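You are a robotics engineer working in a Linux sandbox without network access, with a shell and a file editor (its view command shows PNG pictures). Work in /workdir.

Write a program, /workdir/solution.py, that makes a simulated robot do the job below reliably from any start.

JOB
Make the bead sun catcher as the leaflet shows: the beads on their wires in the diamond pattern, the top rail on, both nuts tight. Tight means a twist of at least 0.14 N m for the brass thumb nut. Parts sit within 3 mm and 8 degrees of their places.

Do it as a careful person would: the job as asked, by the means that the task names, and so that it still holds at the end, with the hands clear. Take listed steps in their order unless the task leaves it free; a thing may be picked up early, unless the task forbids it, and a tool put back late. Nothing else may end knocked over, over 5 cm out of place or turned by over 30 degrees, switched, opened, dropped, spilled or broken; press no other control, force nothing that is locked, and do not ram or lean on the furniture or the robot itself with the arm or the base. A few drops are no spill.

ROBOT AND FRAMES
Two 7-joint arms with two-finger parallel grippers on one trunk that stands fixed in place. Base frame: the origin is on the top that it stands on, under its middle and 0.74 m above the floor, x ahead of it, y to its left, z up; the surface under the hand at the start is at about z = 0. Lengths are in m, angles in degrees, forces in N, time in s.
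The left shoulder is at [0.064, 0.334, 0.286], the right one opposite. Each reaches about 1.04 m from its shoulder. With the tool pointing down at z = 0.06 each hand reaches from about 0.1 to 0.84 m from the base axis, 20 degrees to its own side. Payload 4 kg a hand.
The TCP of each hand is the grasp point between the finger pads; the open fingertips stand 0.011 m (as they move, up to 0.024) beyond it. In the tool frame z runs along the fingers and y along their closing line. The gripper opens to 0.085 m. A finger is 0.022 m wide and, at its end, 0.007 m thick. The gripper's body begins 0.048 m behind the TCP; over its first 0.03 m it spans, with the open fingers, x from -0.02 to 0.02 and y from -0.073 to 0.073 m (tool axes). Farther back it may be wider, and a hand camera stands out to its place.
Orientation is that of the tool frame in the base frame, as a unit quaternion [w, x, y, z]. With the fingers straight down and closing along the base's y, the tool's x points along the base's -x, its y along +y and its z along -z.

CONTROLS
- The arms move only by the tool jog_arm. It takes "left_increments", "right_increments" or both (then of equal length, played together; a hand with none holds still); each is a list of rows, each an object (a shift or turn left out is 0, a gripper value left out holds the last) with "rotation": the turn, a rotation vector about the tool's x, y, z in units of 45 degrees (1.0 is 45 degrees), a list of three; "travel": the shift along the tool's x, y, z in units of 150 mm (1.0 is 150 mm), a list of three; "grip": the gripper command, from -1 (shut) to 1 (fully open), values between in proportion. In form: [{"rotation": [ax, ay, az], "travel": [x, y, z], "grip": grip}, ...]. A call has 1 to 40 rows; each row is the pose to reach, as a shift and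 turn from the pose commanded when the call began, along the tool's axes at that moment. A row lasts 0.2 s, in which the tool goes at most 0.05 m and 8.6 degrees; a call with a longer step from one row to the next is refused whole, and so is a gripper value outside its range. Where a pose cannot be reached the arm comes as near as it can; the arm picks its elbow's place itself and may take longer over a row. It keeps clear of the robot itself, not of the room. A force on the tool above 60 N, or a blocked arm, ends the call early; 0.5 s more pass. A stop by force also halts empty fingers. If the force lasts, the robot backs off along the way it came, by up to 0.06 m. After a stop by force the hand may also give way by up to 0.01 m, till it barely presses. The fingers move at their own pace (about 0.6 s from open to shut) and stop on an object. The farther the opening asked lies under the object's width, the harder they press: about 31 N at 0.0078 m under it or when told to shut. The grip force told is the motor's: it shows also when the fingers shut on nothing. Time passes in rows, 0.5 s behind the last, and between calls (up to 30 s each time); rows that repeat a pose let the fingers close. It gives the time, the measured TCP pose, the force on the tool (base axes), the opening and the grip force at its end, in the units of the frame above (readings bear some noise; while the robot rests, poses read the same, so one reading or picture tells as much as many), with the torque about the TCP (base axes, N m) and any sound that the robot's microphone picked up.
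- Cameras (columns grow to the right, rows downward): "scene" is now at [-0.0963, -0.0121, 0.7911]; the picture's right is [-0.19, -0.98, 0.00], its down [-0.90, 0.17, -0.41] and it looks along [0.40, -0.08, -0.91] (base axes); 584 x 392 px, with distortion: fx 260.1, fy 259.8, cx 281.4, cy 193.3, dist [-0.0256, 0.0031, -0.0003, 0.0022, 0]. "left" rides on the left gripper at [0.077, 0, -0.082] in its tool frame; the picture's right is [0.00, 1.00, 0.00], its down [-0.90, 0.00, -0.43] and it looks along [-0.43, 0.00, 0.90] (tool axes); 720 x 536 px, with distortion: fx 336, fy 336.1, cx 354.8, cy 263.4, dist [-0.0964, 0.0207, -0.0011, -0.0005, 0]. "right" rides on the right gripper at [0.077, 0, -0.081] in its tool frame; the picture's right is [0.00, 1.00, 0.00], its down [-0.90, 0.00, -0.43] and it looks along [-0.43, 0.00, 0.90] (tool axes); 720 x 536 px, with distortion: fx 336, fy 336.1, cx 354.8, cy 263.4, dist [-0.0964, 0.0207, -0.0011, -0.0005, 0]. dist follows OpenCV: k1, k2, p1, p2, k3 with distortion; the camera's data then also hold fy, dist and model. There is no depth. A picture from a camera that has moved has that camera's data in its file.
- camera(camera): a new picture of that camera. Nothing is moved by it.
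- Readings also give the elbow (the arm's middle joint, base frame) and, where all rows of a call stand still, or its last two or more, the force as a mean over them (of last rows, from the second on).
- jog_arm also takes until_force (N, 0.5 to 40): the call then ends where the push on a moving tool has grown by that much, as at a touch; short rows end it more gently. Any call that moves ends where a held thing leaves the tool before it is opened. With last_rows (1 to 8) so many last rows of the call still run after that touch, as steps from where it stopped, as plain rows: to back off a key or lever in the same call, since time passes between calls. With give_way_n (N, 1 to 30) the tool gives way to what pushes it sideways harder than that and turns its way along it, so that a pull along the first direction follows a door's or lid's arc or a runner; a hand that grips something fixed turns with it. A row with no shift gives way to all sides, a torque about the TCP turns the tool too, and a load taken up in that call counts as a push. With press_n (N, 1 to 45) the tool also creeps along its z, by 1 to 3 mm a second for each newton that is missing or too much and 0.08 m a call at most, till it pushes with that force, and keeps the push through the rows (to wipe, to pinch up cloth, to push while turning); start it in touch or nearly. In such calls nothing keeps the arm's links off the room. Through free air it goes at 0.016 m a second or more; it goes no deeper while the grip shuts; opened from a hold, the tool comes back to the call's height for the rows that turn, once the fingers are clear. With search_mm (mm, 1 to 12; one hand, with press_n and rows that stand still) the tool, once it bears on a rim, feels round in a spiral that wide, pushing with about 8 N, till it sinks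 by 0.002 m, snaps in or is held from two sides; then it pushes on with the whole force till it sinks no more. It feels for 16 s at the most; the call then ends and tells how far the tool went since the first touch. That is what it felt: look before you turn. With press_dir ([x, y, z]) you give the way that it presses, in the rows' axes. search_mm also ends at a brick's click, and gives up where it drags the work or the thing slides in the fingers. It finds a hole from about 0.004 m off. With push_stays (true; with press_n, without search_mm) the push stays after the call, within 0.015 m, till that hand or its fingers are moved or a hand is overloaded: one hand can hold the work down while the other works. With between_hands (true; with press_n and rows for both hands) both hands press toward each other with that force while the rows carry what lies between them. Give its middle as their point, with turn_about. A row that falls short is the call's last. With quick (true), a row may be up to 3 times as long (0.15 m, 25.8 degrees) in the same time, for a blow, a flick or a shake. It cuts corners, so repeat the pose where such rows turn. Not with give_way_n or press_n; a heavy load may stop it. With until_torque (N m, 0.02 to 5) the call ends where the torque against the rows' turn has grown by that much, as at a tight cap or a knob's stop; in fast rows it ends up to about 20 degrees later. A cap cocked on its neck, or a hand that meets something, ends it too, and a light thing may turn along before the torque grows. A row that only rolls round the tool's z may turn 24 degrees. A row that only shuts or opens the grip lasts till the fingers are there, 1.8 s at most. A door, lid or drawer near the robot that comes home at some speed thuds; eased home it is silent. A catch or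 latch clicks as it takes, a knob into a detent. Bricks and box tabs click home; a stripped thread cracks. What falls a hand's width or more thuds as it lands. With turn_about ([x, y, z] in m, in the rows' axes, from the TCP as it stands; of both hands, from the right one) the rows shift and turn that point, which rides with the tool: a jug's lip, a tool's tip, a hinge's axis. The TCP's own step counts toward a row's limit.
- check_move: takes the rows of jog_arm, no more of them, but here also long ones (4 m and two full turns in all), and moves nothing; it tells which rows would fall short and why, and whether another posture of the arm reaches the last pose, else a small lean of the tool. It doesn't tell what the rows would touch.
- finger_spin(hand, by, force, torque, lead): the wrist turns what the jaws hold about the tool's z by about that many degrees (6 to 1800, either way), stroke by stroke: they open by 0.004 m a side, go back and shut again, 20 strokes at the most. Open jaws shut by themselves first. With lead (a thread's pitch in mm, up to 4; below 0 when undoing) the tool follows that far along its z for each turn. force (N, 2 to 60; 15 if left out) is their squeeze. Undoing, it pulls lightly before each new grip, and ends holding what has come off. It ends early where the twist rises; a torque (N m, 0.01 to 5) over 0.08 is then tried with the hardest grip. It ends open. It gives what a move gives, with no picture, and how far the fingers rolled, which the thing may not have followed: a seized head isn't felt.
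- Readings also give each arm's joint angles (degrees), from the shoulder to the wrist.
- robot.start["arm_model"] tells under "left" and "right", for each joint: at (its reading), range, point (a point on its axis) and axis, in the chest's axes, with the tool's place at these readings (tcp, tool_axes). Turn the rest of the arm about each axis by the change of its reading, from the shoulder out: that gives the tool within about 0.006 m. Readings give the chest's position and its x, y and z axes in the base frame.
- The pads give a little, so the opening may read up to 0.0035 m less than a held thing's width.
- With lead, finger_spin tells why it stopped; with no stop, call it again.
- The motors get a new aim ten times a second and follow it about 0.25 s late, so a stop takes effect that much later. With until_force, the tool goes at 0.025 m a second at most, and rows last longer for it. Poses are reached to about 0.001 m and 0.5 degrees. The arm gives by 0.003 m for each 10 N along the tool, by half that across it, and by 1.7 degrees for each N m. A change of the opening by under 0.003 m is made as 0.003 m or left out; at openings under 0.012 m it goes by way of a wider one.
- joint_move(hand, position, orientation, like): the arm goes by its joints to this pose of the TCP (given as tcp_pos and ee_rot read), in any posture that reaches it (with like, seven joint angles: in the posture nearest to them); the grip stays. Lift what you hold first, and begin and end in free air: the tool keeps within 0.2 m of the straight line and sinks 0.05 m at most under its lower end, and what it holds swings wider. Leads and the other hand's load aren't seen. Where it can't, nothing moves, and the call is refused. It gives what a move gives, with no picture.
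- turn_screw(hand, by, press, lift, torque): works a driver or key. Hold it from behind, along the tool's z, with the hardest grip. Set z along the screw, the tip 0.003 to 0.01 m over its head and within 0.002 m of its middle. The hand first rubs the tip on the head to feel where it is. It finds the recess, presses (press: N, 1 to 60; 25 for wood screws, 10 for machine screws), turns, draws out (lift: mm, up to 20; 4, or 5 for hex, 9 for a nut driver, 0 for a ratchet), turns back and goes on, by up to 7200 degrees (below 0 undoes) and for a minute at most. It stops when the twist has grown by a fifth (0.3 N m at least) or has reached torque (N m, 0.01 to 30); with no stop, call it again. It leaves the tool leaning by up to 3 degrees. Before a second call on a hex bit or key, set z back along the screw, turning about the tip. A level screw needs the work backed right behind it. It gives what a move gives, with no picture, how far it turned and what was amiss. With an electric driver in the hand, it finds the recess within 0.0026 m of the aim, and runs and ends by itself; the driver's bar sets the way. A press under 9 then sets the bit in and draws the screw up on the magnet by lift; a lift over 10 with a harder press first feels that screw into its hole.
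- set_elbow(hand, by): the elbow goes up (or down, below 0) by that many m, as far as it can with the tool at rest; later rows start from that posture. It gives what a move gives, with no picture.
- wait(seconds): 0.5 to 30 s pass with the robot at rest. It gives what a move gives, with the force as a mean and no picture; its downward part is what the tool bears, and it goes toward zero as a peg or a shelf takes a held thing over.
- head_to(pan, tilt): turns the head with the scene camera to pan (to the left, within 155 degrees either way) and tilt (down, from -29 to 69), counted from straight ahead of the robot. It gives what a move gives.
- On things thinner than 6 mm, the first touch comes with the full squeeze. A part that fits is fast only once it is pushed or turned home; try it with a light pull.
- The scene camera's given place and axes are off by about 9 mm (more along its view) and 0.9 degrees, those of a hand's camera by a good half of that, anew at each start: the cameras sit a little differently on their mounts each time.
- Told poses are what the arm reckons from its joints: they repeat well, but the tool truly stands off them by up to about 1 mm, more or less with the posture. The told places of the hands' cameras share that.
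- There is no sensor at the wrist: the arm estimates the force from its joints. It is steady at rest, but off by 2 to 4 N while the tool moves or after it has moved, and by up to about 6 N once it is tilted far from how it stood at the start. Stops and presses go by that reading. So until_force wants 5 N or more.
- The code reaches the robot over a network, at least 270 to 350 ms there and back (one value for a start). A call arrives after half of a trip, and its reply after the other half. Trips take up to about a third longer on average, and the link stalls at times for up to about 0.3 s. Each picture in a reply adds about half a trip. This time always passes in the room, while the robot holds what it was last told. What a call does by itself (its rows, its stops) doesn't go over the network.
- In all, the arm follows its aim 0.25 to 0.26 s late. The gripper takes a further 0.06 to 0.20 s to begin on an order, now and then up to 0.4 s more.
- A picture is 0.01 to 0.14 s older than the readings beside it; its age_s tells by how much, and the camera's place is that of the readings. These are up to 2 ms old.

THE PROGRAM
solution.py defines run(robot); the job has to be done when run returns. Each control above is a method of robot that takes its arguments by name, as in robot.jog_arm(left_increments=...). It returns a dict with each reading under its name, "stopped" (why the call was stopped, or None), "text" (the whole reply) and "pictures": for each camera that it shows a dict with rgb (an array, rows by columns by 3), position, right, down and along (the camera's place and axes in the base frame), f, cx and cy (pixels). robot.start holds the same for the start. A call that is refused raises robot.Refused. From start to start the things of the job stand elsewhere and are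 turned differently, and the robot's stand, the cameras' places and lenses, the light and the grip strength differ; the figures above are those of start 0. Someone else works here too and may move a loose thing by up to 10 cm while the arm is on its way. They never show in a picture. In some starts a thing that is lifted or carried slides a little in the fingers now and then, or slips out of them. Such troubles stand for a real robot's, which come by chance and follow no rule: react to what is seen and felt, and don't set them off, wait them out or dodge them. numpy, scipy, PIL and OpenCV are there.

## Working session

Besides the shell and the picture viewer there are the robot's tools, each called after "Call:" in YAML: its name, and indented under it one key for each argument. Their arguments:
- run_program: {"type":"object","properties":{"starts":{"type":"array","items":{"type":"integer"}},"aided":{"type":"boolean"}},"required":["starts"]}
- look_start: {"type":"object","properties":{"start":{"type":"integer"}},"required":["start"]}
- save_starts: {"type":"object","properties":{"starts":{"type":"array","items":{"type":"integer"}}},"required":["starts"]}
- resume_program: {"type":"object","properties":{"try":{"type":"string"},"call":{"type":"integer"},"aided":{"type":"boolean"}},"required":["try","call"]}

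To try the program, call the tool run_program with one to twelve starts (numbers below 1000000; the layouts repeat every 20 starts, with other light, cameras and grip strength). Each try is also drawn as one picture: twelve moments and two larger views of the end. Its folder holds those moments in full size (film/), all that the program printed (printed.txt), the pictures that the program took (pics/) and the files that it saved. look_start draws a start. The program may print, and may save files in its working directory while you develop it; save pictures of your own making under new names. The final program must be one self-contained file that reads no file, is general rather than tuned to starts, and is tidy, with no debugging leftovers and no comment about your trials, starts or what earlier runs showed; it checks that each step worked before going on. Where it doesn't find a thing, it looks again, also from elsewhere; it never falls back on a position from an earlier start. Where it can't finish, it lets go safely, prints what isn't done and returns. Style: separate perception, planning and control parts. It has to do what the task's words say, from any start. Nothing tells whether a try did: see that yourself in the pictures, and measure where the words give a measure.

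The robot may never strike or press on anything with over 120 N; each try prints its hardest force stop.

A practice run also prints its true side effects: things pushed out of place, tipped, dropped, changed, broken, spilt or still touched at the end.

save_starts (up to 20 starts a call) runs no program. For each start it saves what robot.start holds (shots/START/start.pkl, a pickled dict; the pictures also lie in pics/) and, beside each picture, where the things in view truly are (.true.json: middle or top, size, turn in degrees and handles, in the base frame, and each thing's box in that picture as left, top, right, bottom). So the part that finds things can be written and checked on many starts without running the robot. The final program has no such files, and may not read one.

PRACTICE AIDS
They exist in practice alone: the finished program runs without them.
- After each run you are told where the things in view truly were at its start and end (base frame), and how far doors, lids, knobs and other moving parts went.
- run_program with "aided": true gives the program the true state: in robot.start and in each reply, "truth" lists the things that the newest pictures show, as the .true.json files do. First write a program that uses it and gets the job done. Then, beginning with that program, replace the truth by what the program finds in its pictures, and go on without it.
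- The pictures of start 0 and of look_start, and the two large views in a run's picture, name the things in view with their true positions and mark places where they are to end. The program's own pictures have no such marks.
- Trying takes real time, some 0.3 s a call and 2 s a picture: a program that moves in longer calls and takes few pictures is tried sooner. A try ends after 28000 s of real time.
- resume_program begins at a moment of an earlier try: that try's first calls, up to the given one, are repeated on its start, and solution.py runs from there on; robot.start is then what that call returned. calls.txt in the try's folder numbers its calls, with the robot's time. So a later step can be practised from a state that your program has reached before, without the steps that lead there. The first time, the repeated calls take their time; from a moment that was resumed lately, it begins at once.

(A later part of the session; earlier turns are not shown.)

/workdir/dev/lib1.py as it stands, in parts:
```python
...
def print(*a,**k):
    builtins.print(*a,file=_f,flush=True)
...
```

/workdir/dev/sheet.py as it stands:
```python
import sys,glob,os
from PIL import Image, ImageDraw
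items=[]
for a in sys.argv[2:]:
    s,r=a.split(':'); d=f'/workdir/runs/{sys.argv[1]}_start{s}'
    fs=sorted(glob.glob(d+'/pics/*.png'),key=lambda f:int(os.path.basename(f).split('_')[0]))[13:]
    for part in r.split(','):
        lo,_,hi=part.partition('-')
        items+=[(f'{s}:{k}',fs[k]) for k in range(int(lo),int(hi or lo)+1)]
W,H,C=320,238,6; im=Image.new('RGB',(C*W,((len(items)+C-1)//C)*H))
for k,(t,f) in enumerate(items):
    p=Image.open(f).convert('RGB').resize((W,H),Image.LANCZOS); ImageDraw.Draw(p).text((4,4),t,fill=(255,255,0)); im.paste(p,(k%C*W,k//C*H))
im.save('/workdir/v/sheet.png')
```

View /workdir/v/sheet.png

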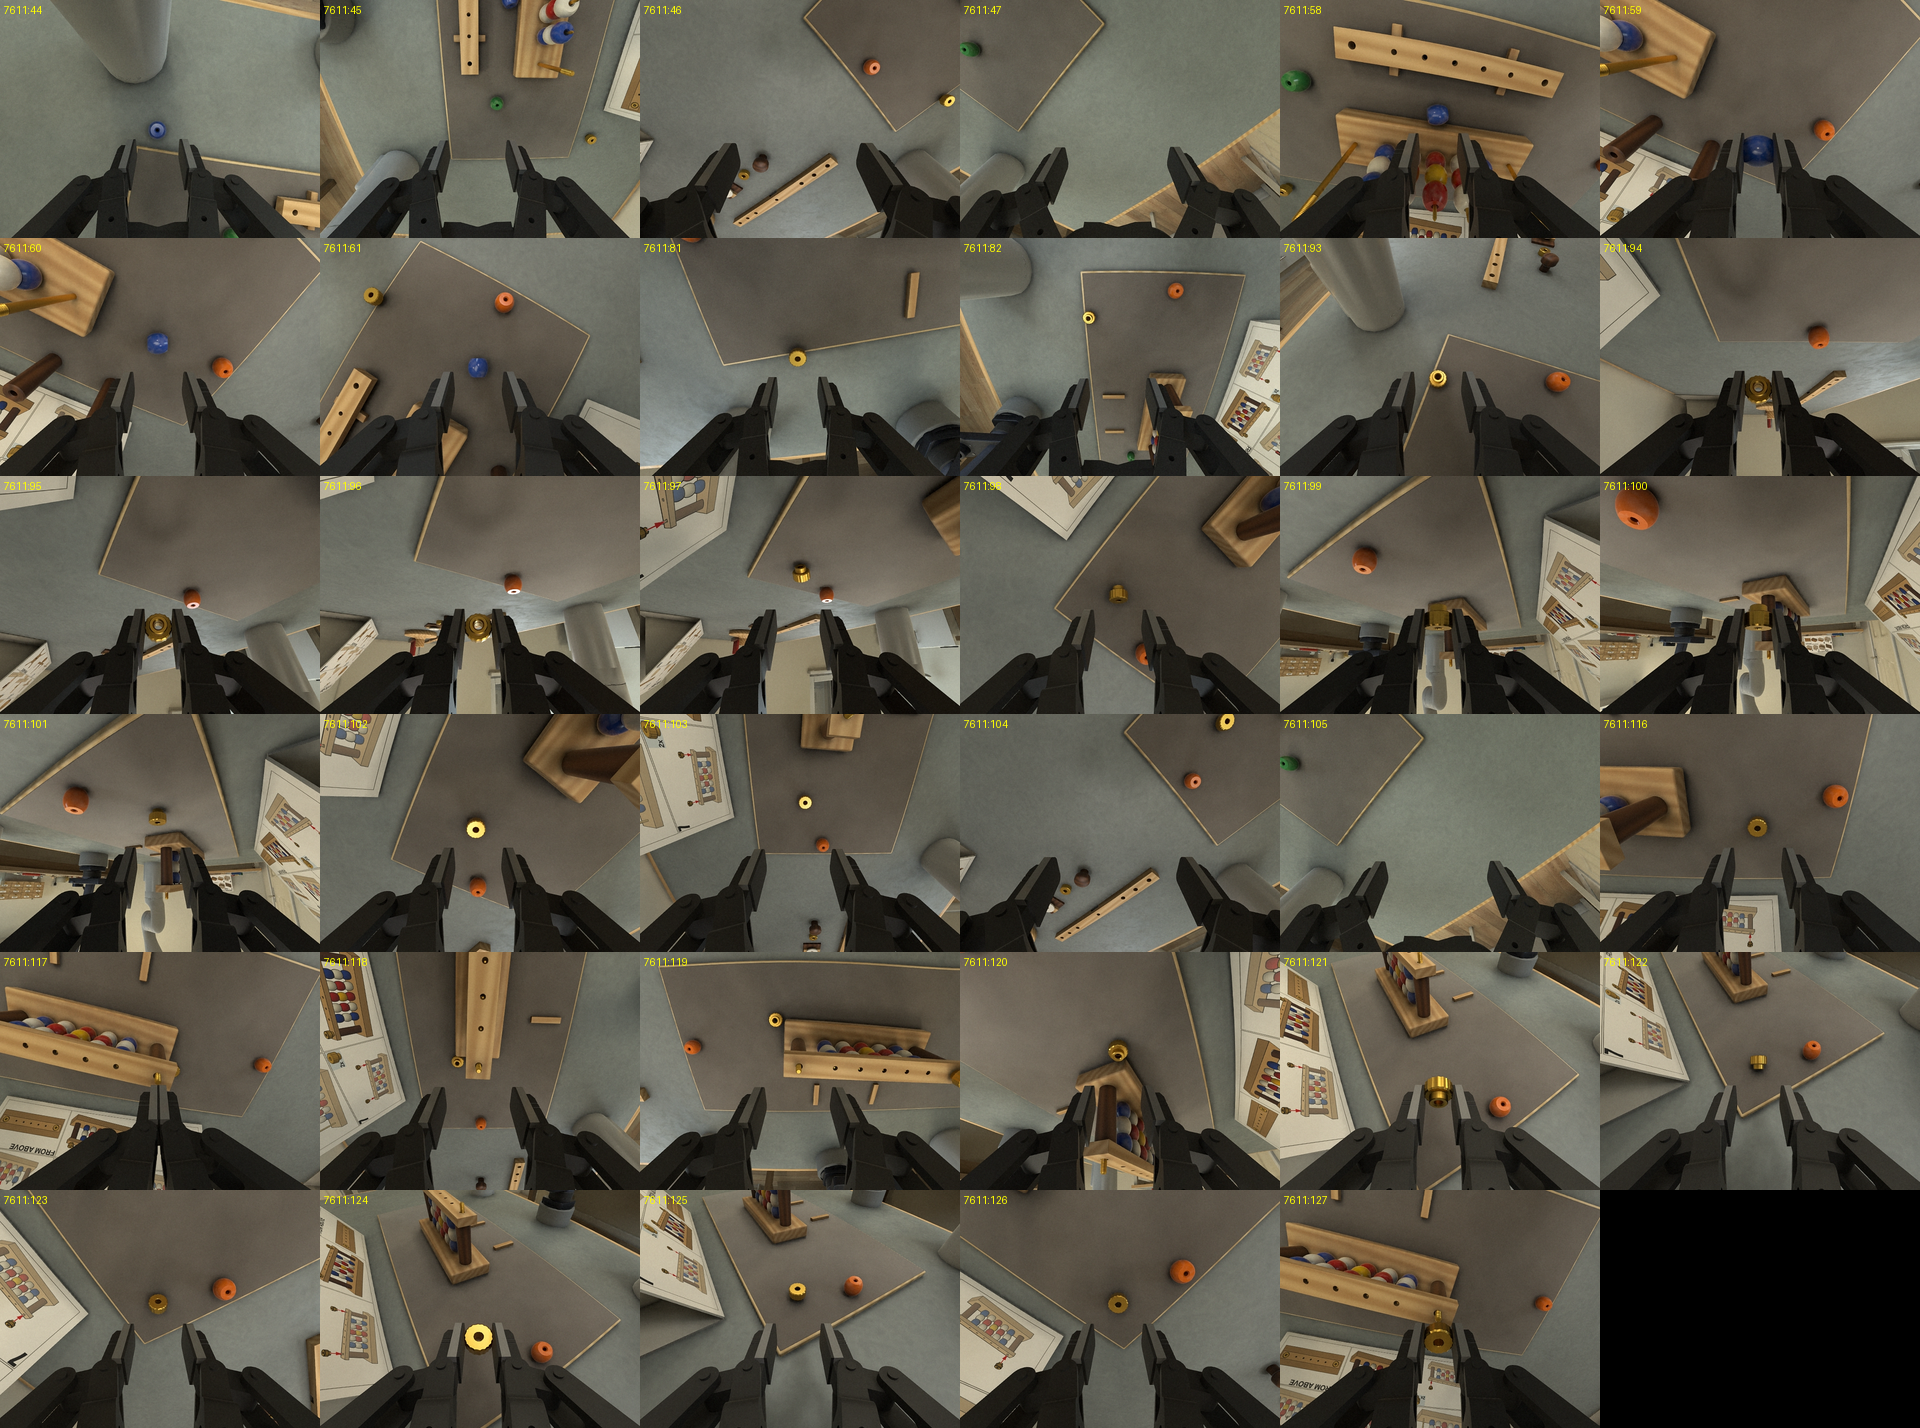

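```bash
cd /workdir; python dev/sheet.py 026 10913:61-64,75 12015:44-48,54-57,68-72 2106:56-61 9803:54-59 8712:50-59 1005:21-24 4308:50-55
```

```text
(no output)
```

View /workdir/v/sheet.png

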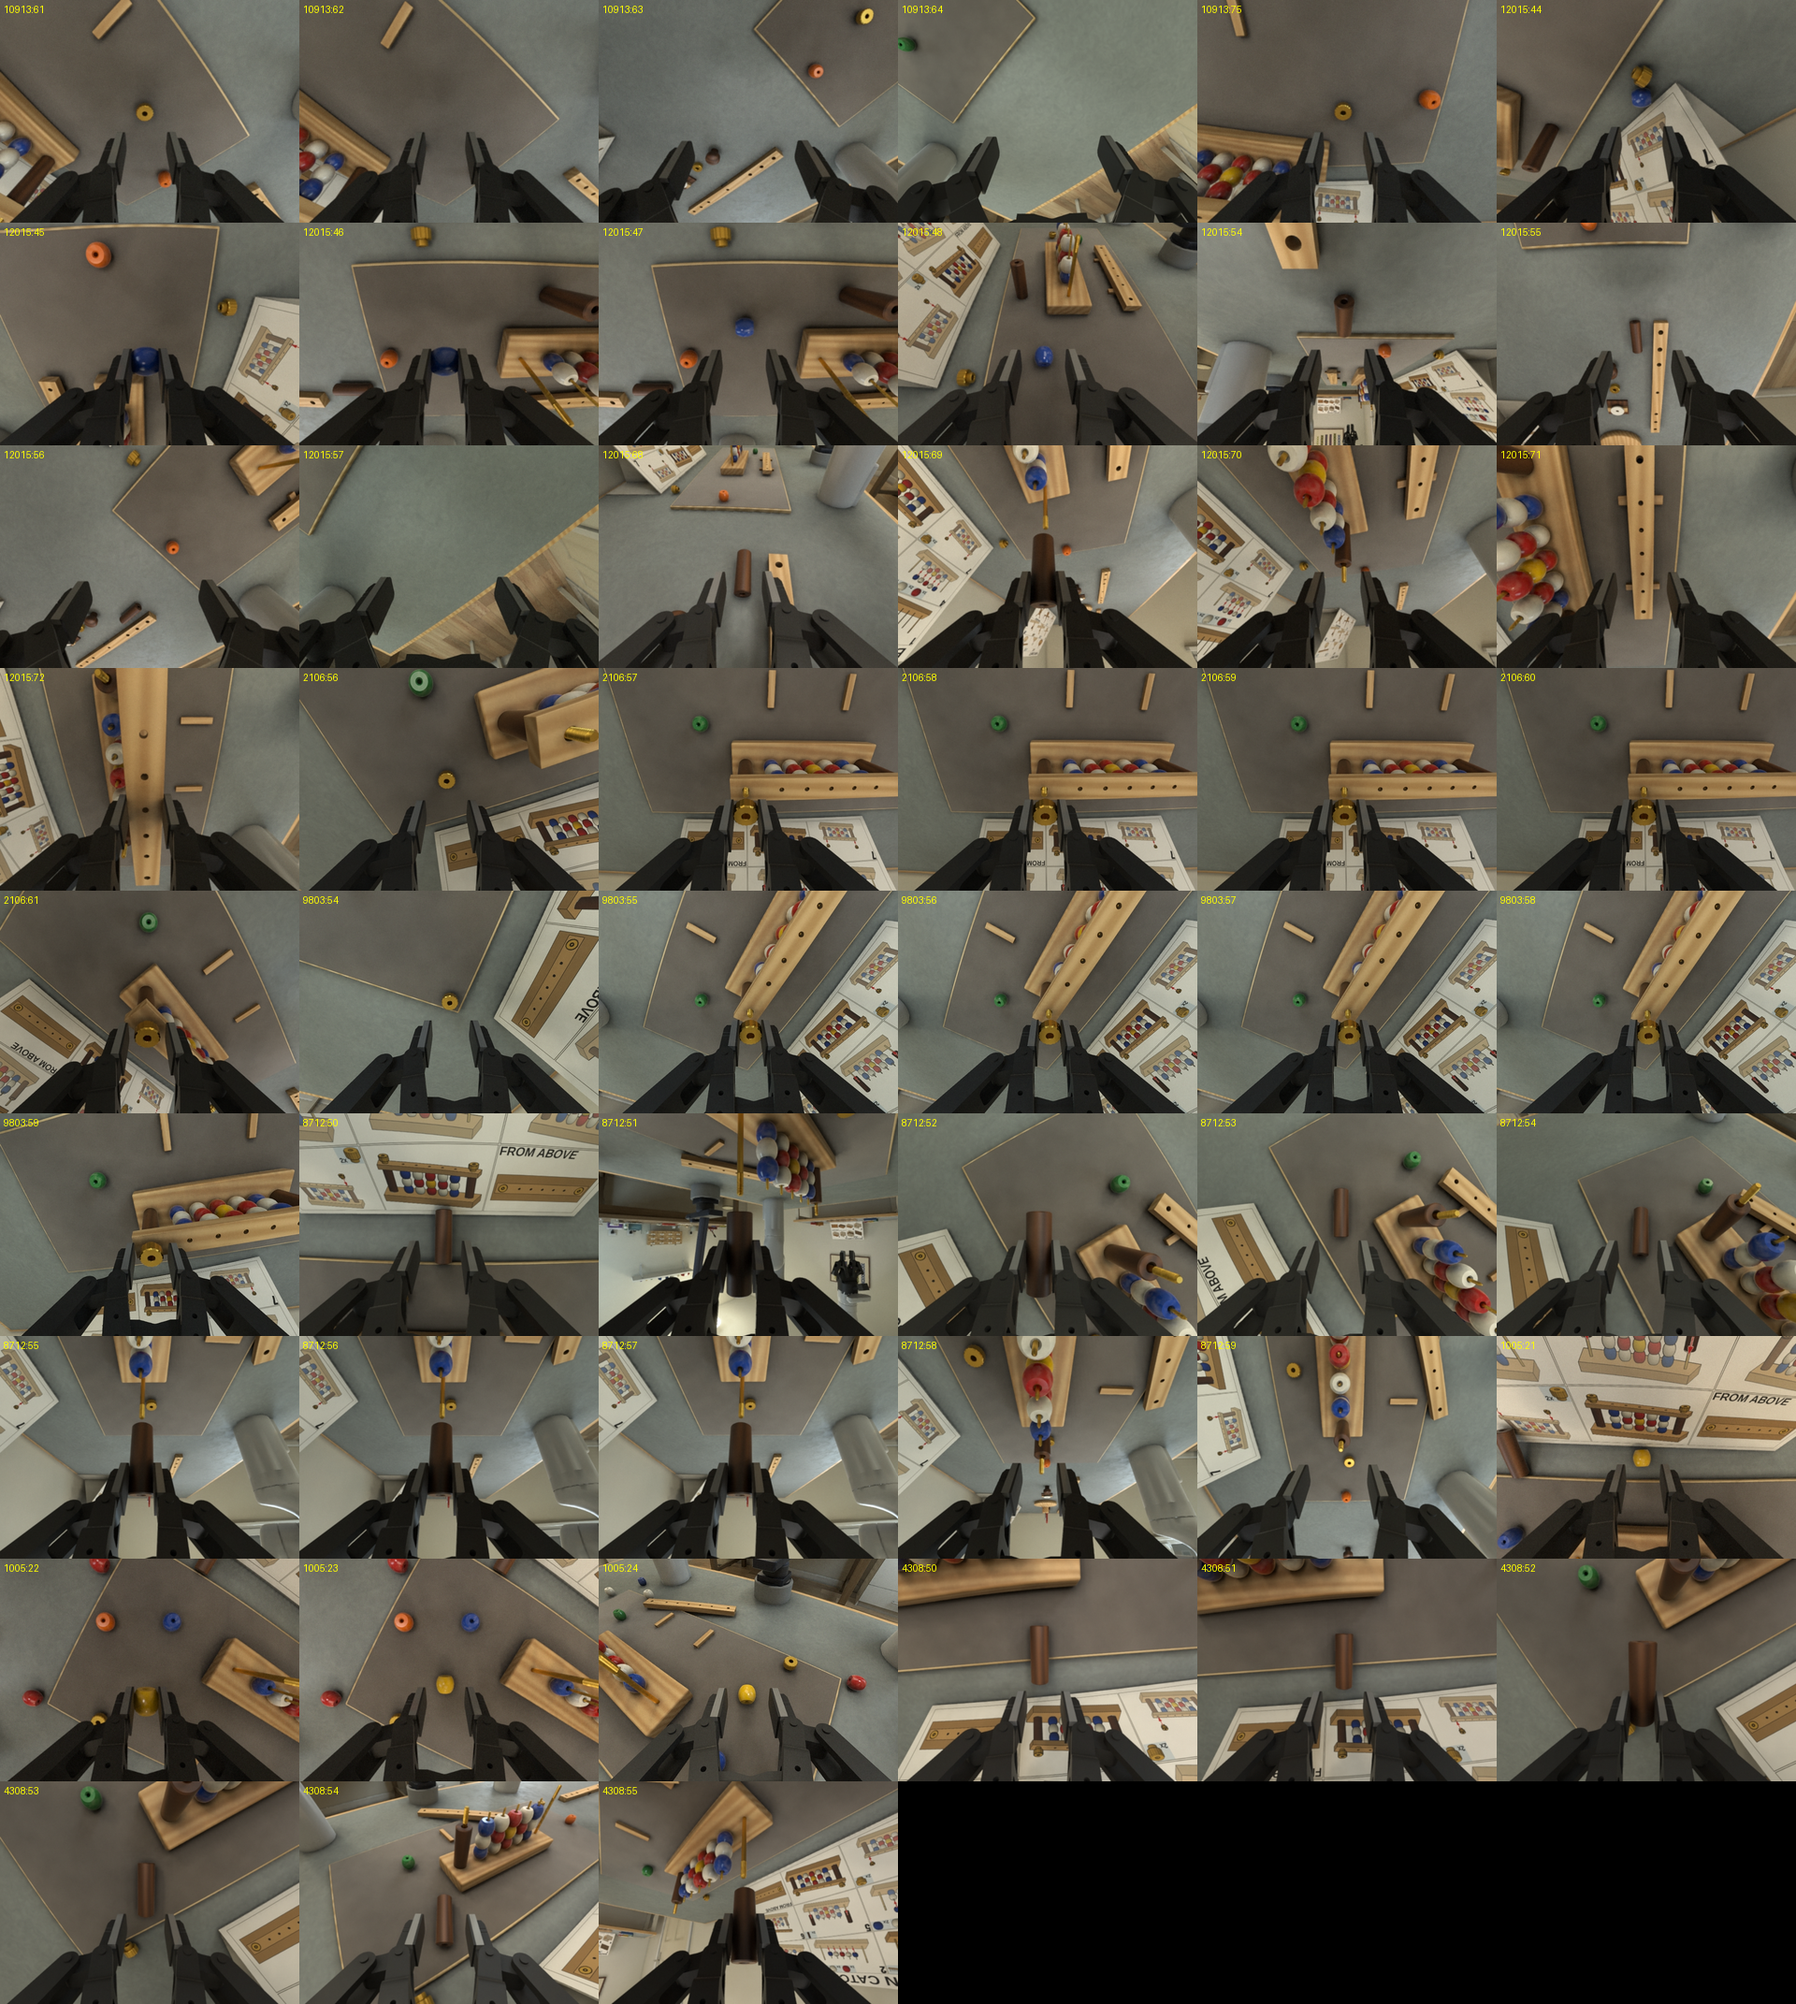

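```bash
cd /workdir; python dev/sheet.py 026 1005:45-47 2106:51-53 3207:30-32 4308:45-47 7611:63-65,70-72 6510:24-26 8712:0-2 13100:0-2 7611:6-8 12015:6-8 10913:42-44; cmp solution.py runs/026_start13100/solution.py && cmp solution.py runs/025_start53/solution.py && echo same; python dev/lint.py; sed -n 1,16p solution.py; grep -n -A1 '^# =====' solution.py | grep -v '====' | grep '#'
```

```text
same
dups []
unused top ['run']
unused methods []
unused attrs []
long 0 120
[]
"""Builds the bead sun catcher.

Perception fits models of the kit's parts to the pictures of the hands' cameras. Planning picks the
hand, the grip and the way of letting go that keep the fingers clear of everything. Control plays the
moves and feels for touches. The job follows the leaflet's steps and checks each part before the next.
"""
import functools
import itertools

import cv2
import numpy as np
from scipy.optimize import least_squares
from scipy.spatial import ConvexHull
from scipy.spatial.transform import Rotation

# ======================================================================================
17-# Geometry
138-# The kit and the hand (lengths in m; a part's origin is its middle, its z the bore)
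269-# Perception: pictures
403-# Perception: fitting a shape to the edges in pictures
526-# Perception: finding things
1015-# Perception: what is known of the table
1169-# Planning
1658-# Control
1829-# The job
```

View /workdir/v/sheet.png

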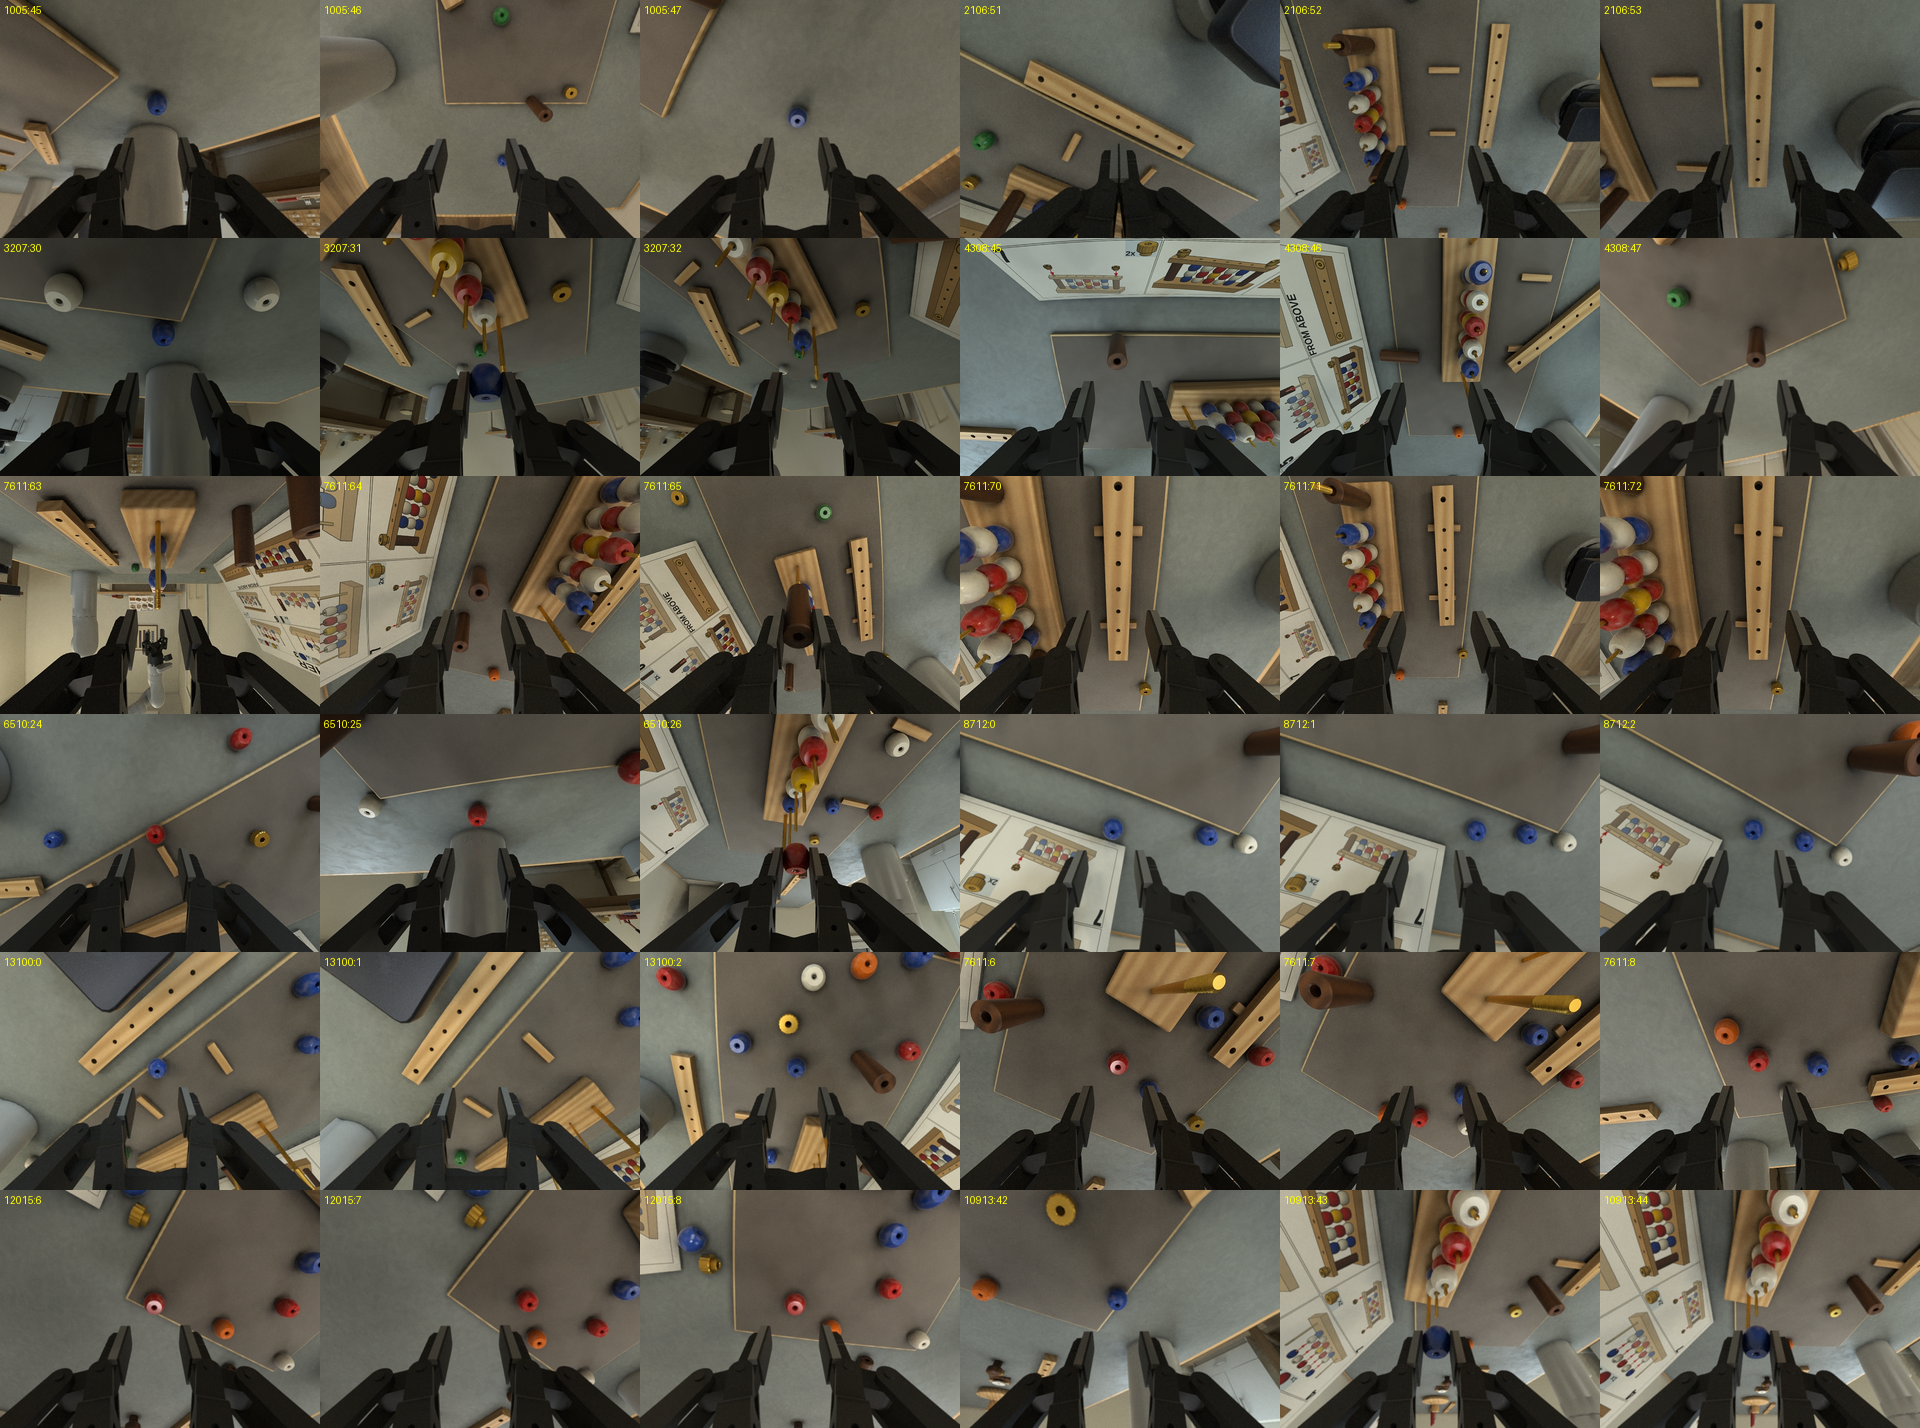

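```bash
cd /workdir && cmp solution.py bak/solution_025.py && echo identical && python3 -c "import ast;ast.parse(open('solution.py').read());print('parses')" && wc -l solution.py && grep -nE "open\(|pickle|truth|np\.load|imread|imwrite" solution.py | head
```

```text
identical
parses
2218 solution.py
```

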